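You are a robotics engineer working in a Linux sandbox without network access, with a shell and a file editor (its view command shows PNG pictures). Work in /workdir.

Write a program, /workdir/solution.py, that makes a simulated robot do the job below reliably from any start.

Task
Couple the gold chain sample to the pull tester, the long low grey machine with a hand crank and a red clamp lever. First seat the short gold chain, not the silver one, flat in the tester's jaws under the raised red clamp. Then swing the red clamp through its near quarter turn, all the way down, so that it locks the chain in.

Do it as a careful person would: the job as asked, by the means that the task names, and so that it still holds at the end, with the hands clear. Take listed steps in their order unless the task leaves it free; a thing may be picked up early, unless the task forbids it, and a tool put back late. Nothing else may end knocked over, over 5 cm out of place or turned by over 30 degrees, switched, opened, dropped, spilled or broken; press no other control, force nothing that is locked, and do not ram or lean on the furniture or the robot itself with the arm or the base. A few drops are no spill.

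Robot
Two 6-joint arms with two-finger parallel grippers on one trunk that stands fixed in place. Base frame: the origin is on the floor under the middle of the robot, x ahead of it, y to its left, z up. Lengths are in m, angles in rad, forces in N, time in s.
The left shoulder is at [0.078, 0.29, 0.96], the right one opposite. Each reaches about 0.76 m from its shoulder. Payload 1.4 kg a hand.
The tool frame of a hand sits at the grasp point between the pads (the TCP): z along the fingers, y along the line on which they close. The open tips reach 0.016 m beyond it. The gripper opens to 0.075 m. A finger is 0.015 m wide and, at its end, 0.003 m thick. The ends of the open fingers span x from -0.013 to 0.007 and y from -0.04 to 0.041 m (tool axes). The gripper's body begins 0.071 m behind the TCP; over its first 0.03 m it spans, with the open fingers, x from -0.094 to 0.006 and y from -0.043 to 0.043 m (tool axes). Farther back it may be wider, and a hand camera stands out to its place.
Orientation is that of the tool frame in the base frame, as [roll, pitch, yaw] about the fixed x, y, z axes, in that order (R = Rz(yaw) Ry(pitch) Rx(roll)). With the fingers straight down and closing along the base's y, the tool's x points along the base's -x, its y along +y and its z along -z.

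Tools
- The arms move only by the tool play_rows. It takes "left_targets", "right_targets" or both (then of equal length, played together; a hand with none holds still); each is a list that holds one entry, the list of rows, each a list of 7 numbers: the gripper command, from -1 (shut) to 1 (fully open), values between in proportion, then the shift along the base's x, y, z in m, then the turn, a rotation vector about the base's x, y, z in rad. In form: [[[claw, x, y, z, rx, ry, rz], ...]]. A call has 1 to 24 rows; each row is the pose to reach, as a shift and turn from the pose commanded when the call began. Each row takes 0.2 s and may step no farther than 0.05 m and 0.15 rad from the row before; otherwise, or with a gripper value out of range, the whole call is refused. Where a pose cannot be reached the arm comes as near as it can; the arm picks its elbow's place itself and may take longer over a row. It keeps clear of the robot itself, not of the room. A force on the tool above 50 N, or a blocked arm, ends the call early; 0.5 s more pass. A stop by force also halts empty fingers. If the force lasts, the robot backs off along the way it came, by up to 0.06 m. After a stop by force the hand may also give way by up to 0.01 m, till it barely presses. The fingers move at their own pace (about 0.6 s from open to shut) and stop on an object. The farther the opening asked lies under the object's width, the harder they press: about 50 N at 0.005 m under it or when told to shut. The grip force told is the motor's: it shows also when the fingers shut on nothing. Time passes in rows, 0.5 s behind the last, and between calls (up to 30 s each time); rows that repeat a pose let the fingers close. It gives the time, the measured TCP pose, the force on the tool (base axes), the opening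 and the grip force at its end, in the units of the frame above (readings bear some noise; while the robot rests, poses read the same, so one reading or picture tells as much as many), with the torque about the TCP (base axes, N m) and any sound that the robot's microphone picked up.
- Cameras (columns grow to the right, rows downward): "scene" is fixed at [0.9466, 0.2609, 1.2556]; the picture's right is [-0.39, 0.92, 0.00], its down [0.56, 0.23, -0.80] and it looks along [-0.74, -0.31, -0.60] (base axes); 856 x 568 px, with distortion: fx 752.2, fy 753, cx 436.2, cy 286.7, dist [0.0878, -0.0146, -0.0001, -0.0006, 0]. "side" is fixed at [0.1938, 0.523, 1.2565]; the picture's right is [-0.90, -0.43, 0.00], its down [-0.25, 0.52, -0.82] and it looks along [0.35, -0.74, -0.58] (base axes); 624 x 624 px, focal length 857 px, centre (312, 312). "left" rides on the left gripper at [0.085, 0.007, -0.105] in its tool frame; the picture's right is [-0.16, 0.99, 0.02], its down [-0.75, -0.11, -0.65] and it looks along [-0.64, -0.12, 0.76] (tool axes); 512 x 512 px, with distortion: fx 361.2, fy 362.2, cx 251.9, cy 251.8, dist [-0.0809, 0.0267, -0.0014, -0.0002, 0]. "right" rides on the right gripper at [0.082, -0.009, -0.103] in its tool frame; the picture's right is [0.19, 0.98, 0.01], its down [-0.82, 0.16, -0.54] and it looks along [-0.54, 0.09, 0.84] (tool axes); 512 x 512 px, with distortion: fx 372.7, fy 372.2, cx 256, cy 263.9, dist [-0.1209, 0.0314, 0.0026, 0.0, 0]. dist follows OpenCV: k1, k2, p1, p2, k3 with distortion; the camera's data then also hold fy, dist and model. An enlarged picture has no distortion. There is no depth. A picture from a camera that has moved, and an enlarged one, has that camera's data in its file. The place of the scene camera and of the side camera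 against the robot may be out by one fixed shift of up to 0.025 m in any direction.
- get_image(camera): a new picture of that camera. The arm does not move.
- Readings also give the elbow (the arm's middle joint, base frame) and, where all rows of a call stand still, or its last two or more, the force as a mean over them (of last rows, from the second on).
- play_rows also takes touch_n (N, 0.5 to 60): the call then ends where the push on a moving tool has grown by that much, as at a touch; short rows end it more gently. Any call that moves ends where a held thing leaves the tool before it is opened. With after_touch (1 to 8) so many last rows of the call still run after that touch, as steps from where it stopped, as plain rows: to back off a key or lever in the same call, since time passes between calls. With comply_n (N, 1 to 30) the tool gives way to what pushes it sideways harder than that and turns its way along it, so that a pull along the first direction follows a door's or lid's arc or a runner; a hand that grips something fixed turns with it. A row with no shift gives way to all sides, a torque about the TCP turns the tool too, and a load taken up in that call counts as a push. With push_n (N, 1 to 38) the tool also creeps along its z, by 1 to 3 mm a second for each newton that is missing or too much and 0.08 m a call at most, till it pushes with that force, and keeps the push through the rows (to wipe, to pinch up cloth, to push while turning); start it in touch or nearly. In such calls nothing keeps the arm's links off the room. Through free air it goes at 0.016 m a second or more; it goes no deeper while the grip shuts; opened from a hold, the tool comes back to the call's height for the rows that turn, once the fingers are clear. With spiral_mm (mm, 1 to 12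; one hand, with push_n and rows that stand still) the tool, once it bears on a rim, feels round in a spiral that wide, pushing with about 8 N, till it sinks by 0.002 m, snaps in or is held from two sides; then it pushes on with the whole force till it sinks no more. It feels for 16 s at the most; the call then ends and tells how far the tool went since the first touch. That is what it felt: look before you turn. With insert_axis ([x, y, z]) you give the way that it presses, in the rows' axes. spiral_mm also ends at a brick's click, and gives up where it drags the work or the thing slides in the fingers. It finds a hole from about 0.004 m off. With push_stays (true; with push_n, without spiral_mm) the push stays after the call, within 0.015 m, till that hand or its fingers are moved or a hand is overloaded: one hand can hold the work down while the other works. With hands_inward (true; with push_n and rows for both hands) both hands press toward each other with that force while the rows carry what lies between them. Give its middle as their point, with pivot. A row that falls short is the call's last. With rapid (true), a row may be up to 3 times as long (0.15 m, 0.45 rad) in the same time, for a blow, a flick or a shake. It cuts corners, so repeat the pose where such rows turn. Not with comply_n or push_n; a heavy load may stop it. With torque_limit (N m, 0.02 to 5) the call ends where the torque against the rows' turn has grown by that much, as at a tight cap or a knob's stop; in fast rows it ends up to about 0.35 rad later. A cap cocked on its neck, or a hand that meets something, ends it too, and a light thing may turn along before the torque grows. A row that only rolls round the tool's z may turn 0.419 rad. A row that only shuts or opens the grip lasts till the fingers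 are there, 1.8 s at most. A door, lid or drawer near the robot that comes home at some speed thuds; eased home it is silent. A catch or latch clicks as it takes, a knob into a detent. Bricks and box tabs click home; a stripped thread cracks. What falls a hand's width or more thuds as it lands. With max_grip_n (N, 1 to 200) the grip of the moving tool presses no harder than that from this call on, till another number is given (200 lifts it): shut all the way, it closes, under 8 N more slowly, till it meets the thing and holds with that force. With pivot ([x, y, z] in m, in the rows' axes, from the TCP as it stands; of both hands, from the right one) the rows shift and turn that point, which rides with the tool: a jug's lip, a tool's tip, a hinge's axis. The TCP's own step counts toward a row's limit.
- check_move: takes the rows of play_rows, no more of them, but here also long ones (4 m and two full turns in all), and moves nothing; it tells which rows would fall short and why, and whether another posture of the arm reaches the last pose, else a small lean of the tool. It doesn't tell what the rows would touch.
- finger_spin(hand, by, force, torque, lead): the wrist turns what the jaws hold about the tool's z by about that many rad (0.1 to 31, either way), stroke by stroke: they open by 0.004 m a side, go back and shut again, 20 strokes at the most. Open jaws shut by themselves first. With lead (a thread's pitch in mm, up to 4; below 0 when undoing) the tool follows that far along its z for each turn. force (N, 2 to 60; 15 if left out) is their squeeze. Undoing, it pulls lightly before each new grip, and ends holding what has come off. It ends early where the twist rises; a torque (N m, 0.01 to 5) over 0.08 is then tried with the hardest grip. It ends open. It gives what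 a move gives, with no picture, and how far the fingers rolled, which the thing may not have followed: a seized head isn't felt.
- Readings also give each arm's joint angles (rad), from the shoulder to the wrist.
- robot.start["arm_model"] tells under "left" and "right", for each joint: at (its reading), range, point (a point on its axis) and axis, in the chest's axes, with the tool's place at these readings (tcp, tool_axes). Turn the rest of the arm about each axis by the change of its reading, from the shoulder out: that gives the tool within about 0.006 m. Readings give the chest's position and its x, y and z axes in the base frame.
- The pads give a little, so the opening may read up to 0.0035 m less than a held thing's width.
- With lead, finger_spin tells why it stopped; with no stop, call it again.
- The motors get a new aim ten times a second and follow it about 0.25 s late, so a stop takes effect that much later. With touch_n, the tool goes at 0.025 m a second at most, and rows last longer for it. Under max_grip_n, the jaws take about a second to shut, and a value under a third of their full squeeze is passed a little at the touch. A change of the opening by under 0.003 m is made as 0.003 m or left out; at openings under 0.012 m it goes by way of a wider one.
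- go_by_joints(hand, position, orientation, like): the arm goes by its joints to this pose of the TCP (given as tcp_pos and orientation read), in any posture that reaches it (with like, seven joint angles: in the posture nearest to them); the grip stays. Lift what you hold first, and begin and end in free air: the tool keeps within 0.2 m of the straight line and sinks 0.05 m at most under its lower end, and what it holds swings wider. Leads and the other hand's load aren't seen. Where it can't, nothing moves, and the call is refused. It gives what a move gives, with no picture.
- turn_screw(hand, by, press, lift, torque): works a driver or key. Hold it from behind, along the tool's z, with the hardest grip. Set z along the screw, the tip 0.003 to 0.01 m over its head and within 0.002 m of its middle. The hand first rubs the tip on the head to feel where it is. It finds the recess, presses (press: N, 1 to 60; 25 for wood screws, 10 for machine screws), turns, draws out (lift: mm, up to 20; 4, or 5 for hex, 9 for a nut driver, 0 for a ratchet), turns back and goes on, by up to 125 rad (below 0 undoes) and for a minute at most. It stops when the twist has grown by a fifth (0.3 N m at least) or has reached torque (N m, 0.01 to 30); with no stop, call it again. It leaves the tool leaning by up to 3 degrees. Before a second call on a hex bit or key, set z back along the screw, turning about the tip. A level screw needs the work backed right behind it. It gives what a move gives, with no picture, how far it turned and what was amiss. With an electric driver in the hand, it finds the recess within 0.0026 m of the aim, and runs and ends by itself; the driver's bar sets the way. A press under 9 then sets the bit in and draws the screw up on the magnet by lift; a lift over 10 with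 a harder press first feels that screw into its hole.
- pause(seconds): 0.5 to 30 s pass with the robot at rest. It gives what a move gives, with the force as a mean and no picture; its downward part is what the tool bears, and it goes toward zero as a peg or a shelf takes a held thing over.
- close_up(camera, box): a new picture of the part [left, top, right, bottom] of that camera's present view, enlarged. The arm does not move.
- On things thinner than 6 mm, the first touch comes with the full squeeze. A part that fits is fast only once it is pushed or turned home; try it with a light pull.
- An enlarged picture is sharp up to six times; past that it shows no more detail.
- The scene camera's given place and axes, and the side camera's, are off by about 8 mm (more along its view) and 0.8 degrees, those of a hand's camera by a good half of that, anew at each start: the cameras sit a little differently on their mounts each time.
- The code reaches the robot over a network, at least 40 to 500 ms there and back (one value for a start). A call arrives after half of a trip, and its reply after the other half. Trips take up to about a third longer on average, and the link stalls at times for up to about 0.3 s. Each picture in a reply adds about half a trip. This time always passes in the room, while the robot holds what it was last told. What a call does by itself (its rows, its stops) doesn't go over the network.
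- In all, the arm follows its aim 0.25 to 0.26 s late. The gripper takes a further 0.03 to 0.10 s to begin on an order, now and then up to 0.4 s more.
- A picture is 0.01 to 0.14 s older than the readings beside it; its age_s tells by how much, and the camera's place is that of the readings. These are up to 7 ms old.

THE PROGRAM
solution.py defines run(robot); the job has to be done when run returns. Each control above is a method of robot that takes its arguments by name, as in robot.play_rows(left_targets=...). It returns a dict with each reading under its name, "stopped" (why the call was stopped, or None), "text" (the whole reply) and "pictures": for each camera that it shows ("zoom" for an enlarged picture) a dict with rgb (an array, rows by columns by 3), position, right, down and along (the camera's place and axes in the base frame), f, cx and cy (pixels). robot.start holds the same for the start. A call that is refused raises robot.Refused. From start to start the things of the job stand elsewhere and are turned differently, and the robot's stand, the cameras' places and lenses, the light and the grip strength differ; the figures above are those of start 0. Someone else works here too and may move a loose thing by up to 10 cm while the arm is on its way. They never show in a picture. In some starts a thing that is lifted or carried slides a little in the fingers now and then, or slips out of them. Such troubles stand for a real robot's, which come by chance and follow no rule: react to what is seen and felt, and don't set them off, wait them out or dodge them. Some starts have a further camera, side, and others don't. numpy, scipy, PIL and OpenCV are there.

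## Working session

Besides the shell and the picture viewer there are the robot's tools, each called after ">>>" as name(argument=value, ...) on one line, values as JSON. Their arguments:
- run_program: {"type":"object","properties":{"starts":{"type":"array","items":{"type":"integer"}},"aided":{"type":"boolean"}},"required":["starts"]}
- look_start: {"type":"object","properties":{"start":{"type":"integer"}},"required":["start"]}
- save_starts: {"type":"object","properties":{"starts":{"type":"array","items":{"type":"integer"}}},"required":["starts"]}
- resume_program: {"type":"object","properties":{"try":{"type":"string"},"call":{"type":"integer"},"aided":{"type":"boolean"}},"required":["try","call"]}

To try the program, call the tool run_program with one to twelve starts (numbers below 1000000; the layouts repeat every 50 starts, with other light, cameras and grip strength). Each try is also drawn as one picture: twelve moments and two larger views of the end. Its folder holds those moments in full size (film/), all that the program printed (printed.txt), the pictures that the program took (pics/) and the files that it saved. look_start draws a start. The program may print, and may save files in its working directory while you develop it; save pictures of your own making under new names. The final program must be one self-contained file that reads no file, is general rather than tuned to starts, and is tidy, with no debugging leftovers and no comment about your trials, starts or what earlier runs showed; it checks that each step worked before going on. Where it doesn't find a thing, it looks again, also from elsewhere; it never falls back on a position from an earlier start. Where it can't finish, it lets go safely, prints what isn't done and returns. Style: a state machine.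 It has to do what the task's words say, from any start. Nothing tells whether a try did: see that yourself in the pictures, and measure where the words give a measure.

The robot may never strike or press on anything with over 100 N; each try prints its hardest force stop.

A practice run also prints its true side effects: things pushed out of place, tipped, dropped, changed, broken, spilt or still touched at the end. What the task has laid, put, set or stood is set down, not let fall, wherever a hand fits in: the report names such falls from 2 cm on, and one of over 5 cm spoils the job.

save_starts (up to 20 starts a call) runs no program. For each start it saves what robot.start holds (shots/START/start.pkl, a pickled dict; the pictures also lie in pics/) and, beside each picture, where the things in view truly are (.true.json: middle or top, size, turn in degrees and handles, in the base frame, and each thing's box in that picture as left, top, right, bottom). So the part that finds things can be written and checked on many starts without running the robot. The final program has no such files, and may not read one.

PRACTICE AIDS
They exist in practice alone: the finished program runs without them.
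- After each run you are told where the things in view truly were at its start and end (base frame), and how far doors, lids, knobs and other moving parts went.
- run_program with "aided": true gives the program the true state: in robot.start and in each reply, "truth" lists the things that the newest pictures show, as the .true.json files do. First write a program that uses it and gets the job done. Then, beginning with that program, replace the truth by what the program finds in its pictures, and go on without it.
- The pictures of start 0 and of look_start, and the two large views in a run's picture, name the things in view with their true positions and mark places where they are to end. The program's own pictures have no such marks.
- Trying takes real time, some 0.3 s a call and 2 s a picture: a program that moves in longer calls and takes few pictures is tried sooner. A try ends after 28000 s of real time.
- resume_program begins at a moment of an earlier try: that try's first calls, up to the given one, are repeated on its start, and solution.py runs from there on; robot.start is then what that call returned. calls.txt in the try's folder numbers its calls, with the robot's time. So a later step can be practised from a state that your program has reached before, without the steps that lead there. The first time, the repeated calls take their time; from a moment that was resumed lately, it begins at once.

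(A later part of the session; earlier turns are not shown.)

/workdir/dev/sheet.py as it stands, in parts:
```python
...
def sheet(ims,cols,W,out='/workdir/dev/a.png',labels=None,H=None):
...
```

View /workdir/runs/033_start48/film.png

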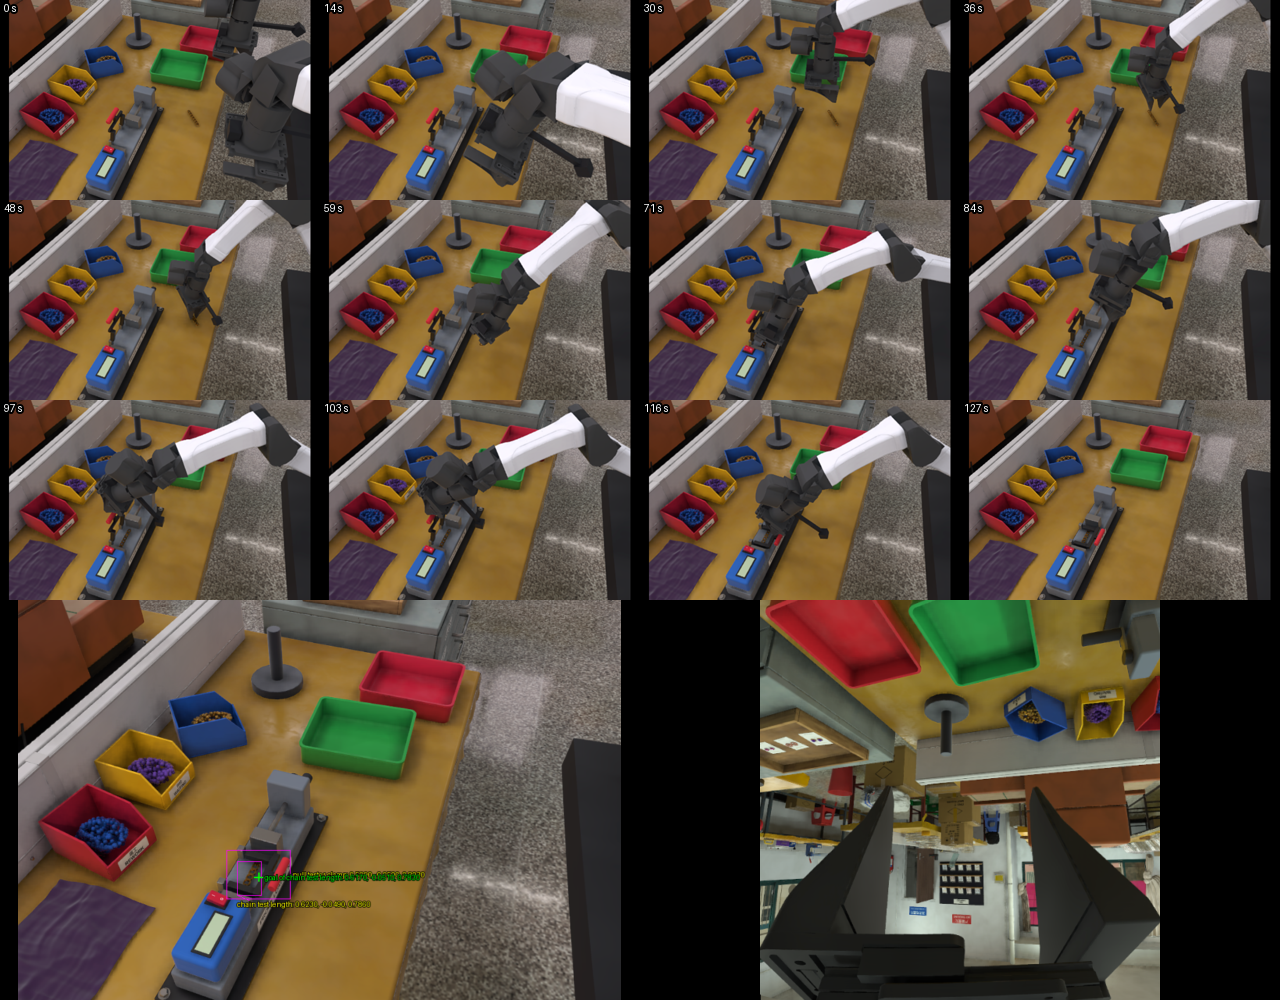

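```bash
cd /workdir && ls runs/033_start48 runs/033_start48/pics runs/033_start48/film; cat runs/033_start48/calls.txt | cut -c1-150 | tail -50; cat dev/sheet.py
```

```text
runs/033_start48:
calls.txt
film
film.png
pics
printed.txt
solution.py

runs/033_start48/film:
00_0s.png
01_14s.png
02_30s.png
03_36s.png
04_48s.png
05_59s.png
06_71s.png
07_84s.png
08_97s.png
09_103s.png
10_116s.png
11_127s.png

runs/033_start48/pics:
000_left.json
000_left.png
000_right.json
000_right.png
000_scene.json
000_scene.png
000_side.json
000_side.png
005_left.json
005_left.png
008_left.json
008_left.png
010_left.json
010_left.png
014_right.json
014_right.png
017_right.json
017_right.png
021_right.json
021_right.png
023_right.json
023_right.png
035_right.json
035_right.png
040_right.json
040_right.png
054_right.json
054_right.png
058_right.json
058_right.png
062_right.json
062_right.png
087_right.json
087_right.png
20 43.9 s play_rows
21 45.2 s play_rows
22 46.4 s play_rows
23 48.1 s play_rows
24 49.4 s play_rows
25 51.1 s play_rows
26 53.4 s play_rows
27 53.7 s get_image
28 58.8 s play_rows
29 60.6 s play_rows
30 62.8 s play_rows
31 63.2 s get_image
32 65.2 s play_rows
33 66.8 s play_rows
34 68.1 s play_rows
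35 69.5 s play_rows
36 70.7 s play_rows
37 71.8 s play_rows
38 73.2 s play_rows
39 74.3 s play_rows
40 76.1 s play_rows
41 78.7 s play_rows
42 79.2 s get_image
43 83.5 s play_rows
44 85.9 s play_rows
45 86.3 s get_image
46 90.9 s play_rows
47 92.8 s play_rows
48 93.2 s get_image
49 95.5 s play_rows
50 97.0 s play_rows
51 98.8 s play_rows
52 100.1 s play_rows
53 101.4 s play_rows
54 102.8 s play_rows
55 104.3 s play_rows
56 105.7 s play_rows
57 107.0 s play_rows
58 108.2 s play_rows
59 109.5 s play_rows
60 110.6 s play_rows
61 112.0 s play_rows
62 113.4 s play_rows
63 114.7 s play_rows
64 116.0 s play_rows
65 119.1 s play_rows
66 120.6 s play_rows
67 122.5 s play_rows
68 123.0 s get_image
69 127.2 s play_rows
import sys,cv2,glob,numpy as np,os
def sheet(ims,cols,W,out='/workdir/dev/a.png',labels=None,H=None):
    H=H or W
    o=[]
    for i,im in enumerate(ims):
        s=min(W/im.shape[1],H/im.shape[0]); r=cv2.resize(im,None,fx=s,fy=s,interpolation=cv2.INTER_AREA if s<1 else cv2.INTER_CUBIC)[:H,:W]
        c=np.zeros((H,W,3),np.uint8); c[:r.shape[0],:r.shape[1]]=r
        if labels: cv2.putText(c,str(labels[i]),(3,15),0,0.5,(0,0,0),3); cv2.putText(c,str(labels[i]),(3,15),0,0.5,(255,255,255),1)
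        o.append(c)
    while len(o)%cols: o.append(o[0]*0)
    cv2.imwrite(out,np.vstack([np.hstack(o[i:i+cols]) for i in range(0,len(o),cols)]))
if __name__=='__main__':
    f=sys.argv[3:]
    sheet([cv2.imread(x) for x in f],int(sys.argv[1]),int(sys.argv[2]),labels=[os.path.basename(x)[:-4] for x in f])
```

```bash
cd /workdir && cat > dev/last.py <<'E'
import sys,glob,cv2,numpy as np
sys.path.insert(0,'/workdir/dev')
from sheet import sheet
ims=[];labels=[]
for d in sorted(glob.glob(f'/workdir/runs/{sys.argv[1]}_start*')):
    f=sorted(glob.glob(d+'/pics/*.png'))[-1]
    im=cv2.imread(f)
    ims.append(im[10:310,106:406][::-1,::-1].copy()); labels.append(d.split('start')[1])
sheet(ims,4,420,labels=labels)
E
python3 dev/last.py 033
```

```text
(no output)
```

View /workdir/dev/a.png

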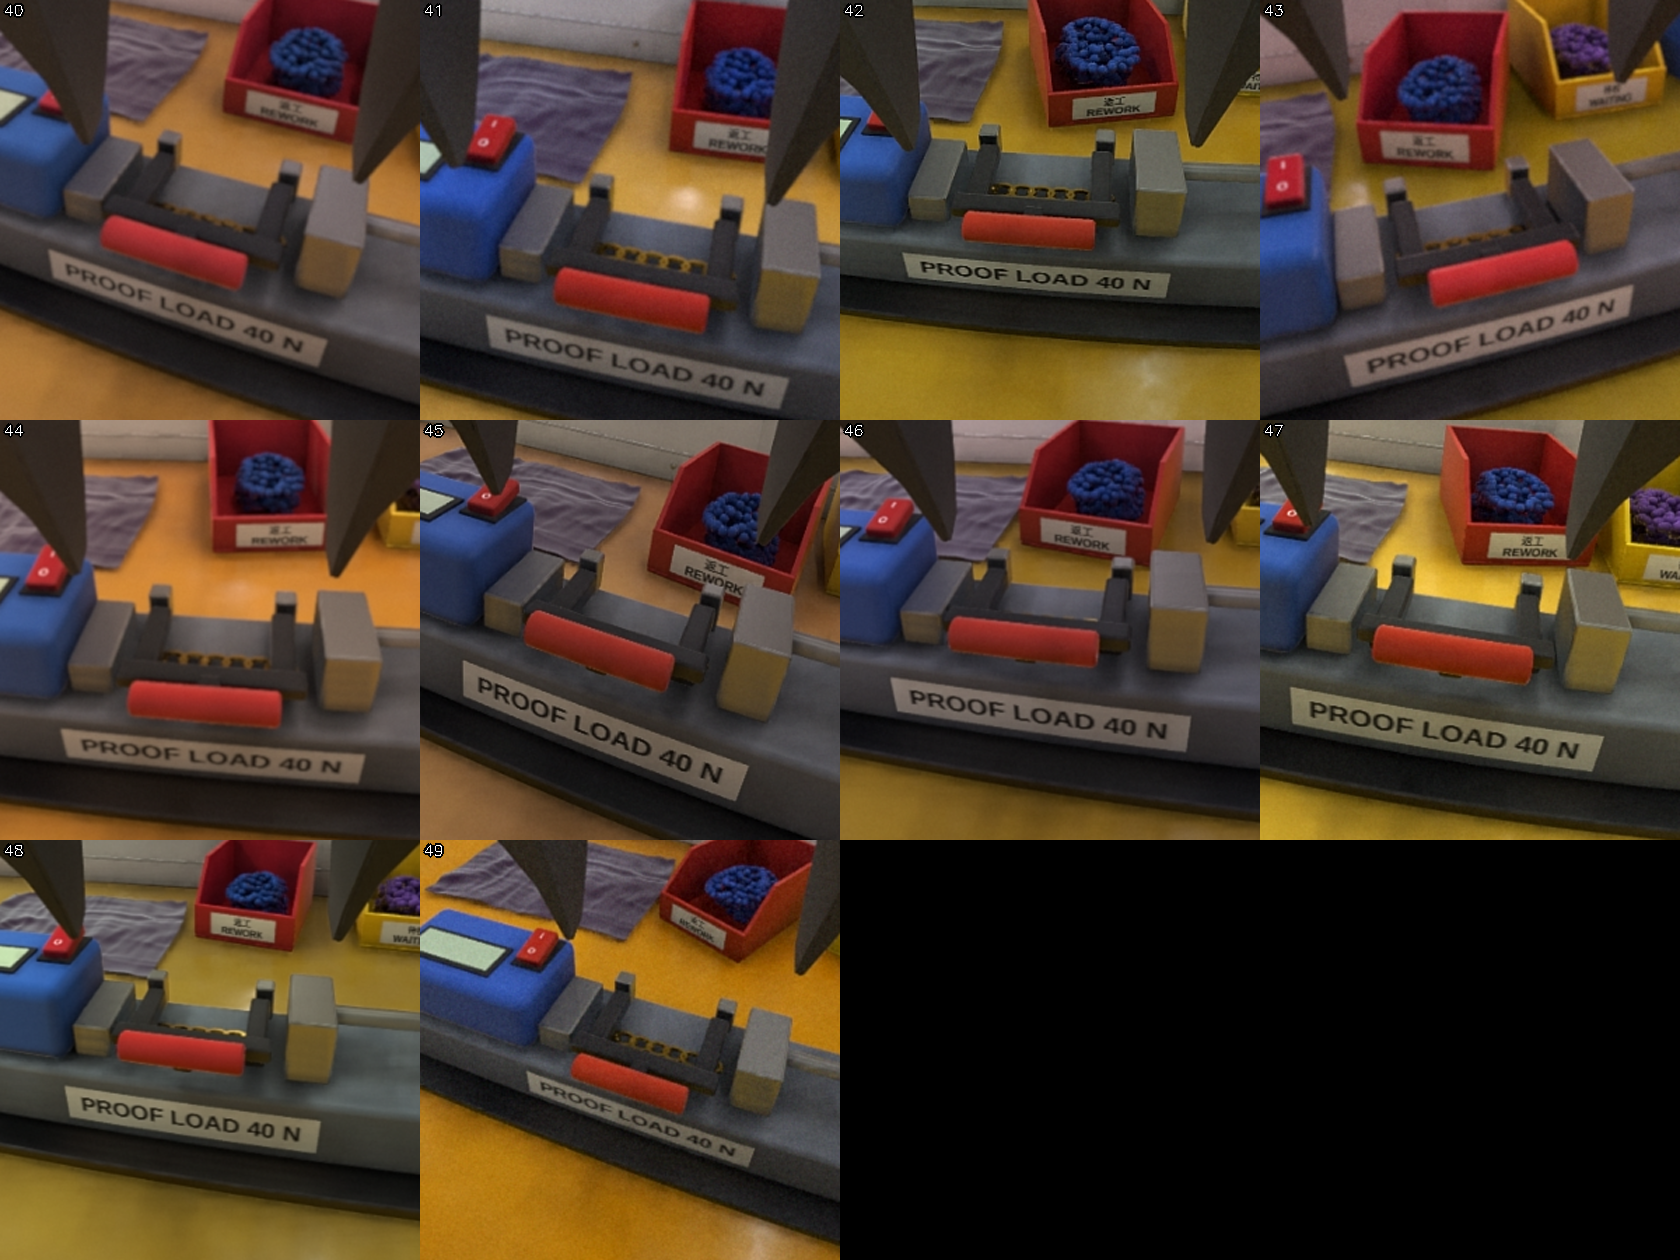

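```bash
cd /workdir && md5sum solution.py runs/033_start48/solution.py && ls runs | sed 's/.*start//' | sort -n | uniq | tr '\n' ' '
```

```text
49f9b4c140d06daf7aaae941e410d865  solution.py
49f9b4c140d06daf7aaae941e410d865  runs/033_start48/solution.py
0 1 2 3 4 5 6 7 8 9 10 11 12 13 14 15 16 17 18 19 20 21 22 23 24 25 26 27 28 29 30 31 32 33 34 35 36 37 38 39 40 41 42 43 44 45 46 47 48 49 52 54 56 57 59 60 63 66 68 71 72 73 74 75 76 80 81 86 102 121 126 176 1019 2020 3022 31414 40023 50024 85511 123404 612321 777725 900018 
```

>>> run_program(starts=[7100,18203,29305,340407,451509,562612,673716,784827,895931,906035,117141,228248], aided=false)

```text
start 7100: the program ran to its end; ended at 112 s after 75 calls; force stops 0; side effects: none; picture: runs/034_start7100/film.png
truly, at the start (base frame, m): chain test length middle [0.479, 0.109, 0.655], turned 18.0 degrees; pull tester jaws top [0.609, 0.021, 0.696], turned -87.0 degrees; pull tester clamp middle [0.638, 0.022, 0.765], turned to 80.0 degrees (shut 0.0, open 80.0); pull tester power switch middle [0.616, 0.102, 0.743], turned to -0.0 degrees (shut 0.0, open 24.0); pull tester crank middle [0.622, -0.183, 0.705], turned to 0.0 degrees (shut 0.0, open 360.0); chain test length middle [0.467, 0.489, 0.655], turned -87.0 degrees; green pass tub middle [0.542, -0.375, 0.676], turned -118.0 degrees; magnifying glass middle [0.614, 0.411, 0.661], turned -51.0 degrees
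truly, at the end (base frame, m): chain test length middle [0.608, 0.019, 0.699], turned -88.0 degrees; pull tester jaws top [0.609, 0.021, 0.696], turned -87.0 degrees; pull tester clamp middle [0.59, 0.02, 0.714], turned to 0.2 degrees (shut 0.0, open 80.0)
truly, parts that move: pull tester clamp turns from 0 (shut) to 80 (open) degrees: 80 at the start, 0.2 to 80 on the way, 0.2 at the end; pull tester power switch turns from 0 (shut) to 24 (open) degrees: -0 at the start, -0 to -0 on the way, -0 at the end; pull tester crank turns from 0 (shut) to 360 (open) degrees: 0 at the start, 0 to 0 on the way, 0 at the end
Done: the gold chain lies in the jaws and the red clamp is down on it.

start 18203: the program ran to its end; ended at 95 s after 60 calls; force stops 0; side effects: none; picture: runs/034_start18203/film.png
truly, at the start (base frame, m): chain test length middle [0.453, -0.141, 0.656], turned 148.0 degrees; pull tester jaws top [0.581, 0.0, 0.698], turned -87.0 degrees; pull tester clamp middle [0.61, 0.002, 0.766], turned to 80.0 degrees (shut 0.0, open 80.0); pull tester power switch middle [0.589, 0.082, 0.745], turned to -0.0 degrees (shut 0.0, open 24.0); chain test length middle [0.455, 0.255, 0.656], turned -87.0 degrees; pull tester crank middle [0.594, -0.203, 0.707], turned to 0.0 degrees (shut 0.0, open 360.0); green pass tub middle [0.53, -0.404, 0.676], turned -81.0 degrees
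truly, at the end (base frame, m): chain test length middle [0.583, -0.001, 0.7], turned -85.0 degrees; pull tester jaws top [0.581, 0.0, 0.698], turned -87.0 degrees; pull tester clamp middle [0.563, -0.001, 0.716], turned to 0.2 degrees (shut 0.0, open 80.0)
truly, parts that move: pull tester clamp turns from 0 (shut) to 80 (open) degrees: 80 at the start, 0.2 to 80 on the way, 0.2 at the end; pull tester power switch turns from 0 (shut) to 24 (open) degrees: -0 at the start, -0 to -0 on the way, -0 at the end; pull tester crank turns from 0 (shut) to 360 (open) degrees: 0 at the start, 0 to 0 on the way, 0 at the end
Done: the gold chain lies in the jaws and the red clamp is down on it.

start 29305: the program ran to its end; ended at 93 s after 63 calls; force stops 0; side effects: none; picture: runs/034_start29305/film.png
truly, at the start (base frame, m): chain test length middle [0.521, -0.044, 0.73], turned 41.0 degrees; pull tester jaws top [0.613, -0.089, 0.777], turned -91.0 degrees; pull tester clamp middle [0.642, -0.089, 0.849], turned to 80.0 degrees (shut 0.0, open 80.0); pull tester crank middle [0.611, -0.295, 0.79], turned to 0.0 degrees (shut 0.0, open 360.0); chain test length middle [0.495, 0.186, 0.73], turned -91.0 degrees; pull tester power switch middle [0.627, -0.006, 0.831], turned to -0.0 degrees (shut 0.0, open 24.0); green pass tub middle [0.516, -0.52, 0.752], turned -104.0 degrees
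truly, at the end (base frame, m): chain test length middle [0.611, -0.09, 0.78], turned 91.0 degrees; pull tester jaws top [0.613, -0.089, 0.777], turned -91.0 degrees; pull tester clamp middle [0.594, -0.088, 0.798], turned to 0.3 degrees (shut 0.0, open 80.0); nickel tester power switch middle [0.588, 0.559, 0.818], turned to -0.0 degrees (shut 0.0, open 24.0)
truly, parts that move: pull tester clamp turns from 0 (shut) to 80 (open) degrees: 80 at the start, 0.3 to 80 on the way, 0.3 at the end; pull tester crank turns from 0 (shut) to 360 (open) degrees: 0 at the start, 0 to 0 on the way, 0 at the end; pull tester power switch turns from 0 (shut) to 24 (open) degrees: -0 at the start, -0 to -0 on the way, -0 at the end; nickel tester power switch turns from 0 (shut) to 24 (open) degrees: -0 at the start, -0 to -0 on the way, -0 at the end; nickel tester test button slides from 0 (shut) to 4 (open) mm: -0 at the start, -0 to -0 on the way, -0 at the end
Done: the gold chain lies in the jaws and the red clamp is down on it.

start 340407: the program ran to its end; ended at 151 s after 110 calls; force stops 0; side effects: none; picture: runs/034_start340407/film.png
truly, at the start (base frame, m): chain test length middle [0.432, 0.191, 0.629], turned -149.0 degrees; pull tester jaws top [0.606, -0.068, 0.669], turned -92.0 degrees; pull tester clamp middle [0.634, -0.069, 0.736], turned to 80.0 degrees (shut 0.0, open 80.0); pull tester power switch middle [0.621, 0.011, 0.715], turned to -0.0 degrees (shut 0.0, open 24.0); chain test length middle [0.51, 0.451, 0.629], turned -92.0 degrees; pull tester crank middle [0.6, -0.265, 0.678], turned to 0.0 degrees (shut 0.0, open 360.0)
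truly, at the end (base frame, m): chain test length middle [0.606, -0.073, 0.672], turned 86.0 degrees; pull tester jaws top [0.606, -0.068, 0.669], turned -92.0 degrees; pull tester clamp middle [0.588, -0.067, 0.687], turned to 0.2 degrees (shut 0.0, open 80.0)
truly, parts that move: pull tester clamp turns from 0 (shut) to 80 (open) degrees: 80 at the start, 0.1 to 80 on the way, 0.2 at the end; pull tester power switch turns from 0 (shut) to 24 (open) degrees: -0 at the start, -0 to -0 on the way, -0 at the end; pull tester crank turns from 0 (shut) to 360 (open) degrees: 0 at the start, 0 to 0 on the way, 0 at the end; nickel tester power switch turns from 0 (shut) to 24 (open) degrees: -0 at the start, -0 to -0 on the way, -0 at the end; nickel tester test button slides from 0 (shut) to 4 (open) mm: -0 at the start, -0 to -0 on the way, -0 at the end
Done: the gold chain lies in the jaws and the red clamp is down on it.

start 451509: the program ran to its end; ended at 109 s after 74 calls; force stops 0; side effects: none; picture: runs/034_start451509/film.png
truly, at the start (base frame, m): chain test length middle [0.427, 0.036, 0.876], turned 65.0 degrees; pull tester jaws top [0.573, -0.058, 0.928], turned -94.0 degrees; pull tester clamp middle [0.606, -0.06, 1.007], turned to 80.0 degrees (shut 0.0, open 80.0); green pass tub middle [0.422, -0.466, 0.901], turned -85.0 degrees; chain test length middle [0.53, 0.367, 0.876], turned -94.0 degrees; pull tester crank middle [0.559, -0.287, 0.942], turned to 0.0 degrees (shut 0.0, open 360.0); pull tester power switch middle [0.593, 0.033, 0.987], turned to -0.0 degrees (shut 0.0, open 24.0); red reject tub middle [0.407, -0.798, 0.901], turned -112.0 degrees; magnifying glass middle [0.709, 0.415, 0.883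], turned -88.0 degrees
truly, at the end (base frame, m): chain test length middle [0.576, -0.058, 0.931], turned 83.0 degrees; pull tester jaws top [0.573, -0.058, 0.928], turned -94.0 degrees; pull tester clamp middle [0.552, -0.056, 0.95], turned to 0.2 degrees (shut 0.0, open 80.0); green pass tub middle [0.422, -0.466, 0.901], turned -85.0 degrees; pull tester crank middle [0.559, -0.287, 0.942], turned to 0.0 degrees (shut 0.0, open 360.0); chain test length middle [0.53, 0.367, 0.876], turned -94.0 degrees; nickel tester power switch middle [0.582, 0.666, 0.973], turned to -0.0 degrees (shut 0.0, open 24.0)
truly, parts that move: pull tester clamp turns from 0 (shut) to 80 (open) degrees: 80 at the start, 0.2 to 80 on the way, 0.2 at the end; pull tester crank turns from 0 (shut) to 360 (open) degrees: 0 at the start, 0 to 0 on the way, 0 at the end; pull tester power switch turns from 0 (shut) to 24 (open) degrees: -0 at the start, -0 to -0 on the way, -0 at the end; nickel tester power switch turns from 0 (shut) to 24 (open) degrees: -0 at the start, -0 to -0 on the way, -0 at the end
Done: the gold chain lies in the jaws and the red clamp is down on it.

start 562612: the program ran to its end; ended at 114 s after 70 calls; force stops 0; side effects: none; picture: runs/034_start562612/film.png
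truly, at the start (base frame, m): chain test length middle [0.444, 0.049, 0.834], turned 179.0 degrees; pull tester jaws top [0.574, -0.033, 0.884], turned -84.0 degrees; pull tester clamp middle [0.607, -0.03, 0.962], turned to 80.0 degrees (shut 0.0, open 80.0); chain test length middle [0.387, 0.454, 0.834], turned -84.0 degrees; pull tester crank middle [0.6, -0.261, 0.897], turned to 0.0 degrees (shut 0.0, open 360.0); green pass tub middle [0.503, -0.487, 0.858], turned -84.0 degrees; magnifying glass middle [0.606, 0.497, 0.841], turned -89.0 degrees; pull tester power switch middle [0.579, 0.059, 0.941], turned to -0.0 degrees (shut 0.0, open 24.0); velvet cloth middle [0.797, 0.207, 0.831], its own corners [[0.68, 0.323, 0.834], [0.712, 0.072, 0.831], [0.906, 0.093, 0.832], [0.874, 0.345, 0.831]], 100% lying open
truly, at the end (base frame, m): chain test length middle [0.573, -0.035, 0.887], turned -84.0 degrees; pull tester jaws top [0.574, -0.033, 0.884], turned -84.0 degrees; pull tester clamp middle [0.554, -0.035, 0.906], turned to 0.2 degrees (shut 0.0, open 80.0); chain test length middle [0.387, 0.454, 0.834], turned -84.0 degrees; green pass tub middle [0.503, -0.487, 0.858], turned -84.0 degrees; pull tester crank middle [0.6, -0.261, 0.897], turned to 0.0 degrees (shut 0.0, open 360.0); nickel tester power switch middle [0.456, 0.719, 0.931], turned to -0.0 degrees (shut 0.0, open 24.0); magnifying glass middle [0.606, 0.497, 0.841], turned -89.0 degrees; nickel tester test button middle [0.456, 0.773, 0.935], slid to -0.0 (shut 0.0, open 0.004)
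truly, parts that move: pull tester clamp turns from 0 (shut) to 80 (open) degrees: 80 at the start, 0.2 to 80 on the way, 0.2 at the end; pull tester crank turns from 0 (shut) to 360 (open) degrees: 0 at the start, 0 to 0 on the way, 0 at the end; pull tester power switch turns from 0 (shut) to 24 (open) degrees: -0 at the start, -0 to -0 on the way, -0 at the end; nickel tester test button slides from 0 (shut) to 4 (open) mm: -0 at the start, -0 to -0 on the way, -0 at the end; nickel tester power switch turns from 0 (shut) to 24 (open) degrees: -0 at the start, -0 to -0 on the way, -0 at the end
Done: the gold chain lies in the jaws and the red clamp is down on it.

start 673716: the program ran to its end; ended at 109 s after 73 calls; force stops 0; side effects: none; picture: runs/034_start673716/film.png
truly, at the start (base frame, m): chain test length middle [0.37, 0.112, 0.764], turned -44.0 degrees; pull tester jaws top [0.555, -0.032, 0.81], turned -90.0 degrees; pull tester clamp middle [0.586, -0.032, 0.885], turned to 80.0 degrees (shut 0.0, open 80.0); pull tester crank middle [0.556, -0.256, 0.82], turned to 0.0 degrees (shut 0.0, open 360.0); pull tester power switch middle [0.569, 0.057, 0.861], turned to -0.0 degrees (shut 0.0, open 24.0); green pass tub middle [0.479, -0.484, 0.785], turned -93.0 degrees
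truly, at the end (base frame, m): chain test length middle [0.555, -0.032, 0.813], turned -90.0 degrees; pull tester jaws top [0.555, -0.032, 0.81], turned -90.0 degrees; pull tester clamp middle [0.534, -0.032, 0.829], turned to 0.1 degrees (shut 0.0, open 80.0); chain test length middle [0.429, 0.407, 0.764], turned -90.0 degrees; green pass tub middle [0.479, -0.484, 0.785], turned -93.0 degrees; pull tester crank middle [0.556, -0.256, 0.82], turned to 0.0 degrees (shut 0.0, open 360.0)
truly, parts that move: pull tester clamp turns from 0 (shut) to 80 (open) degrees: 80 at the start, 0 to 80 on the way, 0.1 at the end; pull tester crank turns from 0 (shut) to 360 (open) degrees: 0 at the start, 0 to 0 on the way, 0 at the end; pull tester power switch turns from 0 (shut) to 24 (open) degrees: -0 at the start, -0 to -0 on the way, -0 at the end
Done: the gold chain lies in the jaws and the red clamp is down on it.

start 784827: the program ran to its end; ended at 125 s after 76 calls; force stops 0; side effects: none; picture: runs/034_start784827/film.png
truly, at the start (base frame, m): chain test length middle [0.364, 0.024, 0.668], turned -42.0 degrees; pull tester jaws top [0.526, -0.04, 0.709], turned -87.0 degrees; pull tester clamp middle [0.554, -0.038, 0.775], turned to 80.0 degrees (shut 0.0, open 80.0); chain test length middle [0.398, 0.271, 0.668], turned -87.0 degrees; pull tester power switch middle [0.533, 0.04, 0.754], turned to -0.0 degrees (shut 0.0, open 24.0); magnifying glass middle [0.57, 0.318, 0.674], turned -11.0 degrees; pull tester crank middle [0.541, -0.237, 0.717], turned to 0.0 degrees (shut 0.0, open 360.0); velvet cloth middle [0.71, 0.148, 0.666], its own corners [[0.612, 0.252, 0.669], [0.631, 0.033, 0.666], [0.8, 0.046,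 0.667], [0.78, 0.265, 0.666]], 100% lying open; green pass tub middle [0.474, -0.419, 0.689], turned -125.0 degrees
truly, at the end (base frame, m): chain test length middle [0.529, -0.039, 0.711], turned -86.0 degrees; pull tester jaws top [0.526, -0.04, 0.709], turned -87.0 degrees; pull tester clamp middle [0.508, -0.041, 0.726], turned to 0.2 degrees (shut 0.0, open 80.0)
truly, parts that move: pull tester clamp turns from 0 (shut) to 80 (open) degrees: 80 at the start, 0 to 80 on the way, 0.2 at the end; pull tester power switch turns from 0 (shut) to 24 (open) degrees: -0 at the start, -0 to -0 on the way, -0 at the end; pull tester crank turns from 0 (shut) to 360 (open) degrees: 0 at the start, 0 to 0 on the way, 0 at the end
Done: the gold chain lies in the jaws and the red clamp is down on it.

start 895931: the program ran to its end; ended at 270 s after 173 calls; force stops 0; side effects: none; picture: runs/034_start895931/film.png
truly, at the start (base frame, m): chain test length middle [0.459, -0.158, 0.793], turned 103.0 degrees; pull tester jaws top [0.59, -0.067, 0.842], turned -96.0 degrees; pull tester clamp middle [0.622, -0.071, 0.918], turned to 80.0 degrees (shut 0.0, open 80.0); chain test length middle [0.491, 0.194, 0.793], turned -96.0 degrees; pull tester crank middle [0.571, -0.289, 0.854], turned to 0.0 degrees (shut 0.0, open 360.0); green pass tub middle [0.435, -0.508, 0.815], turned -88.0 degrees; magnifying glass middle [0.646, 0.38, 0.799], turned -75.0 degrees; pull tester power switch middle [0.612, 0.02, 0.897], turned to -0.0 degrees (shut 0.0, open 24.0); bead hank middle [0.795, -0.429, 0.834], turned -11.0 degrees; open parts bin middle [0.803, -0.43, 0.828], turned -99.0 degrees; red reject tub middle [0.411, -0.734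, 0.815], turned -98.0 degrees; bead hank middle [0.838, -0.282, 0.834], turned -4.0 degrees; bead hank middle [0.816, -0.433, 0.807], turned -8.0 degrees
truly, at the end (base frame, m): chain test length middle [0.589, -0.07, 0.845], turned 84.0 degrees; pull tester jaws top [0.59, -0.067, 0.842], turned -96.0 degrees; pull tester clamp middle [0.57, -0.065, 0.862], turned to 0.1 degrees (shut 0.0, open 80.0); green pass tub middle [0.435, -0.508, 0.815], turned -88.0 degrees; pull tester crank middle [0.571, -0.289, 0.854], turned to 0.0 degrees (shut 0.0, open 360.0); chain test length middle [0.491, 0.194, 0.793], turned -96.0 degrees
truly, parts that move: pull tester clamp turns from 0 (shut) to 80 (open) degrees: 80 at the start, 0.1 to 80 on the way, 0.1 at the end; pull tester crank turns from 0 (shut) to 360 (open) degrees: 0 at the start, 0 to 0 on the way, 0 at the end; pull tester power switch turns from 0 (shut) to 24 (open) degrees: -0 at the start, -0 to -0 on the way, -0 at the end
Done: the gold chain lies in the jaws and the red clamp is down on it.

start 906035: the program ran to its end; ended at 123 s after 76 calls; force stops 0; side effects: none; picture: runs/034_start906035/film.png
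truly, at the start (base frame, m): chain test length middle [0.375, -0.194, 0.753], turned -141.0 degrees; pull tester jaws top [0.61, -0.048, 0.8], turned -93.0 degrees; pull tester clamp middle [0.642, -0.05, 0.877], turned to 80.0 degrees (shut 0.0, open 80.0); pull tester crank middle [0.6, -0.278, 0.811], turned to 0.0 degrees (shut 0.0, open 360.0); chain test length middle [0.483, 0.257, 0.753], turned -93.0 degrees; pull tester power switch middle [0.628, 0.042, 0.854], turned to -0.0 degrees (shut 0.0, open 24.0)
truly, at the end (base frame, m): chain test length middle [0.609, -0.047, 0.803], turned -93.0 degrees; pull tester jaws top [0.61, -0.048, 0.8], turned -93.0 degrees; pull tester clamp middle [0.589, -0.047, 0.821], turned to 0.2 degrees (shut 0.0, open 80.0); pull tester crank middle [0.6, -0.278, 0.811], turned to 0.0 degrees (shut 0.0, open 360.0); chain test length middle [0.483, 0.257, 0.753], turned -93.0 degrees
truly, parts that move: pull tester clamp turns from 0 (shut) to 80 (open) degrees: 80 at the start, 0.2 to 80 on the way, 0.2 at the end; pull tester crank turns from 0 (shut) to 360 (open) degrees: 0 at the start, 0 to 0 on the way, 0 at the end; pull tester power switch turns from 0 (shut) to 24 (open) degrees: -0 at the start, -0 to -0 on the way, -0 at the end; nickel tester power switch turns from 0 (shut) to 24 (open) degrees: -0 at the start, -0 to -0 on the way, -0 at the end; nickel tester test button slides from 0 (shut) to 4 (open) mm: -0 at the start, -0 to -0 on the way, -0 at the end
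Done: the gold chain lies in the jaws and the red clamp is down on it.

start 117141: the program ran to its end; ended at 103 s after 62 calls; force stops 0; side effects: none; picture: runs/034_start117141/film.png
truly, at the start (base frame, m): chain test length middle [0.451, 0.188, 0.735], turned 2.0 degrees; pull tester jaws top [0.564, -0.004, 0.781], turned -86.0 degrees; pull tester clamp middle [0.594, -0.002, 0.851], turned to 80.0 degrees (shut 0.0, open 80.0); chain test length middle [0.379, 0.352, 0.735], turned -86.0 degrees; nickel tester test button middle [0.473, 0.671, 0.826], slid to -0.0 (shut 0.0, open 0.004); pull tester crank middle [0.582, -0.208, 0.793], turned to 0.0 degrees (shut 0.0, open 360.0); pull tester power switch middle [0.57, 0.078, 0.833], turned to -0.0 degrees (shut 0.0, open 24.0); green pass tub middle [0.537, -0.407, 0.758], turned -60.0 degrees
truly, at the end (base frame, m): chain test length middle [0.562, -0.004, 0.784], turned -87.0 degrees; pull tester jaws top [0.564, -0.004, 0.781], turned -86.0 degrees; pull tester clamp middle [0.546, -0.006, 0.801], turned to 0.3 degrees (shut 0.0, open 80.0); chain test length middle [0.379, 0.352, 0.735], turned -86.0 degrees; green pass tub middle [0.537, -0.407, 0.758], turned -60.0 degrees
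truly, parts that move: pull tester clamp turns from 0 (shut) to 80 (open) degrees: 80 at the start, 0.3 to 80 on the way, 0.3 at the end; nickel tester test button slides from 0 (shut) to 4 (open) mm: -0 at the start, -0 to -0 on the way, -0 at the end; pull tester crank turns from 0 (shut) to 360 (open) degrees: 0 at the start, 0 to 0 on the way, 0 at the end; pull tester power switch turns from 0 (shut) to 24 (open) degrees: -0 at the start, -0 to -0 on the way, -0 at the end
Done: the gold chain lies in the jaws and the red clamp is down on it.

start 228248: the program ran to its end; ended at 113 s after 74 calls; force stops 0; side effects: none; picture: runs/034_start228248/film.png
truly, at the start (base frame, m): chain test length middle [0.441, -0.231, 0.737], turned 128.0 degrees; pull tester jaws top [0.617, -0.051, 0.783], turned -94.0 degrees; pull tester clamp middle [0.646, -0.053, 0.852], turned to 80.0 degrees (shut 0.0, open 80.0); pull tester crank middle [0.606, -0.252, 0.795], turned to 0.0 degrees (shut 0.0, open 360.0); chain test length middle [0.504, 0.143, 0.737], turned -94.0 degrees; pull tester power switch middle [0.634, 0.028, 0.835], turned to -0.0 degrees (shut 0.0, open 24.0); green pass tub middle [0.544, -0.459, 0.76], turned -90.0 degrees
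truly, at the end (base frame, m): chain test length middle [0.616, -0.052, 0.786], turned -94.0 degrees; pull tester jaws top [0.617, -0.051, 0.783], turned -94.0 degrees; pull tester clamp middle [0.599, -0.05, 0.803], turned to 0.2 degrees (shut 0.0, open 80.0)
truly, parts that move: pull tester clamp turns from 0 (shut) to 80 (open) degrees: 80 at the start, 0.1 to 80 on the way, 0.2 at the end; pull tester crank turns from 0 (shut) to 360 (open) degrees: 0 at the start, 0 to 0 on the way, 0 at the end; pull tester power switch turns from 0 (shut) to 24 (open) degrees: -0 at the start, -0 to -0 on the way, -0 at the end
Done: the gold chain lies in the jaws and the red clamp is down on it.
```

View /workdir/runs/034_start895931/film.png

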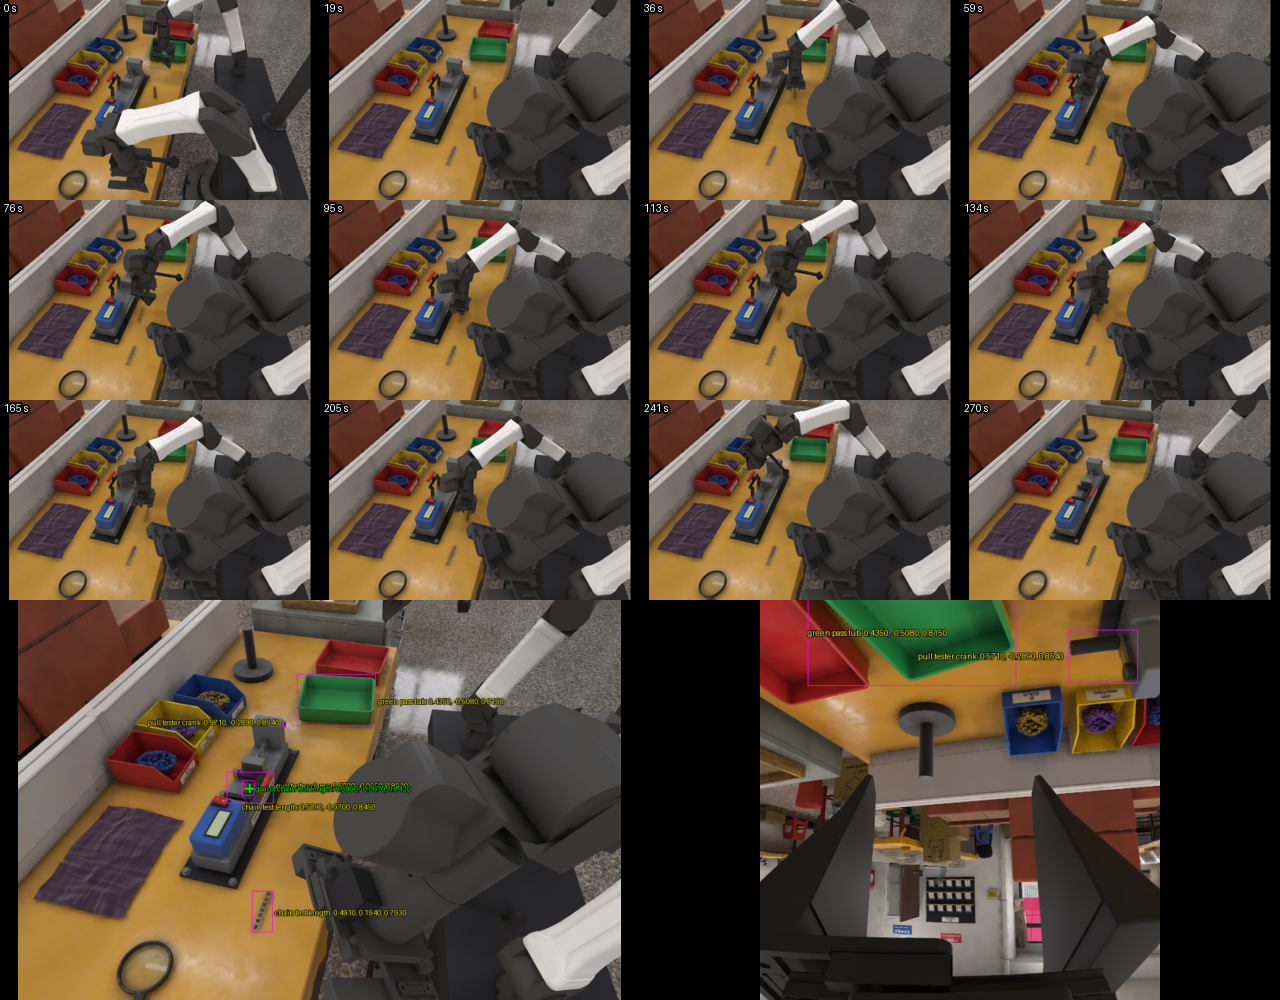

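```bash
cd /workdir && ls runs/034_start895931/pics/*.png | wc -l && python3 dev/sheet.py 7 280 $(ls runs/034_start895931/pics/*.png | grep -v 000_) && cat runs/034_start895931/printed.txt
```

```text
35
Done: the gold chain lies in the jaws and the red clamp is down on it.
```

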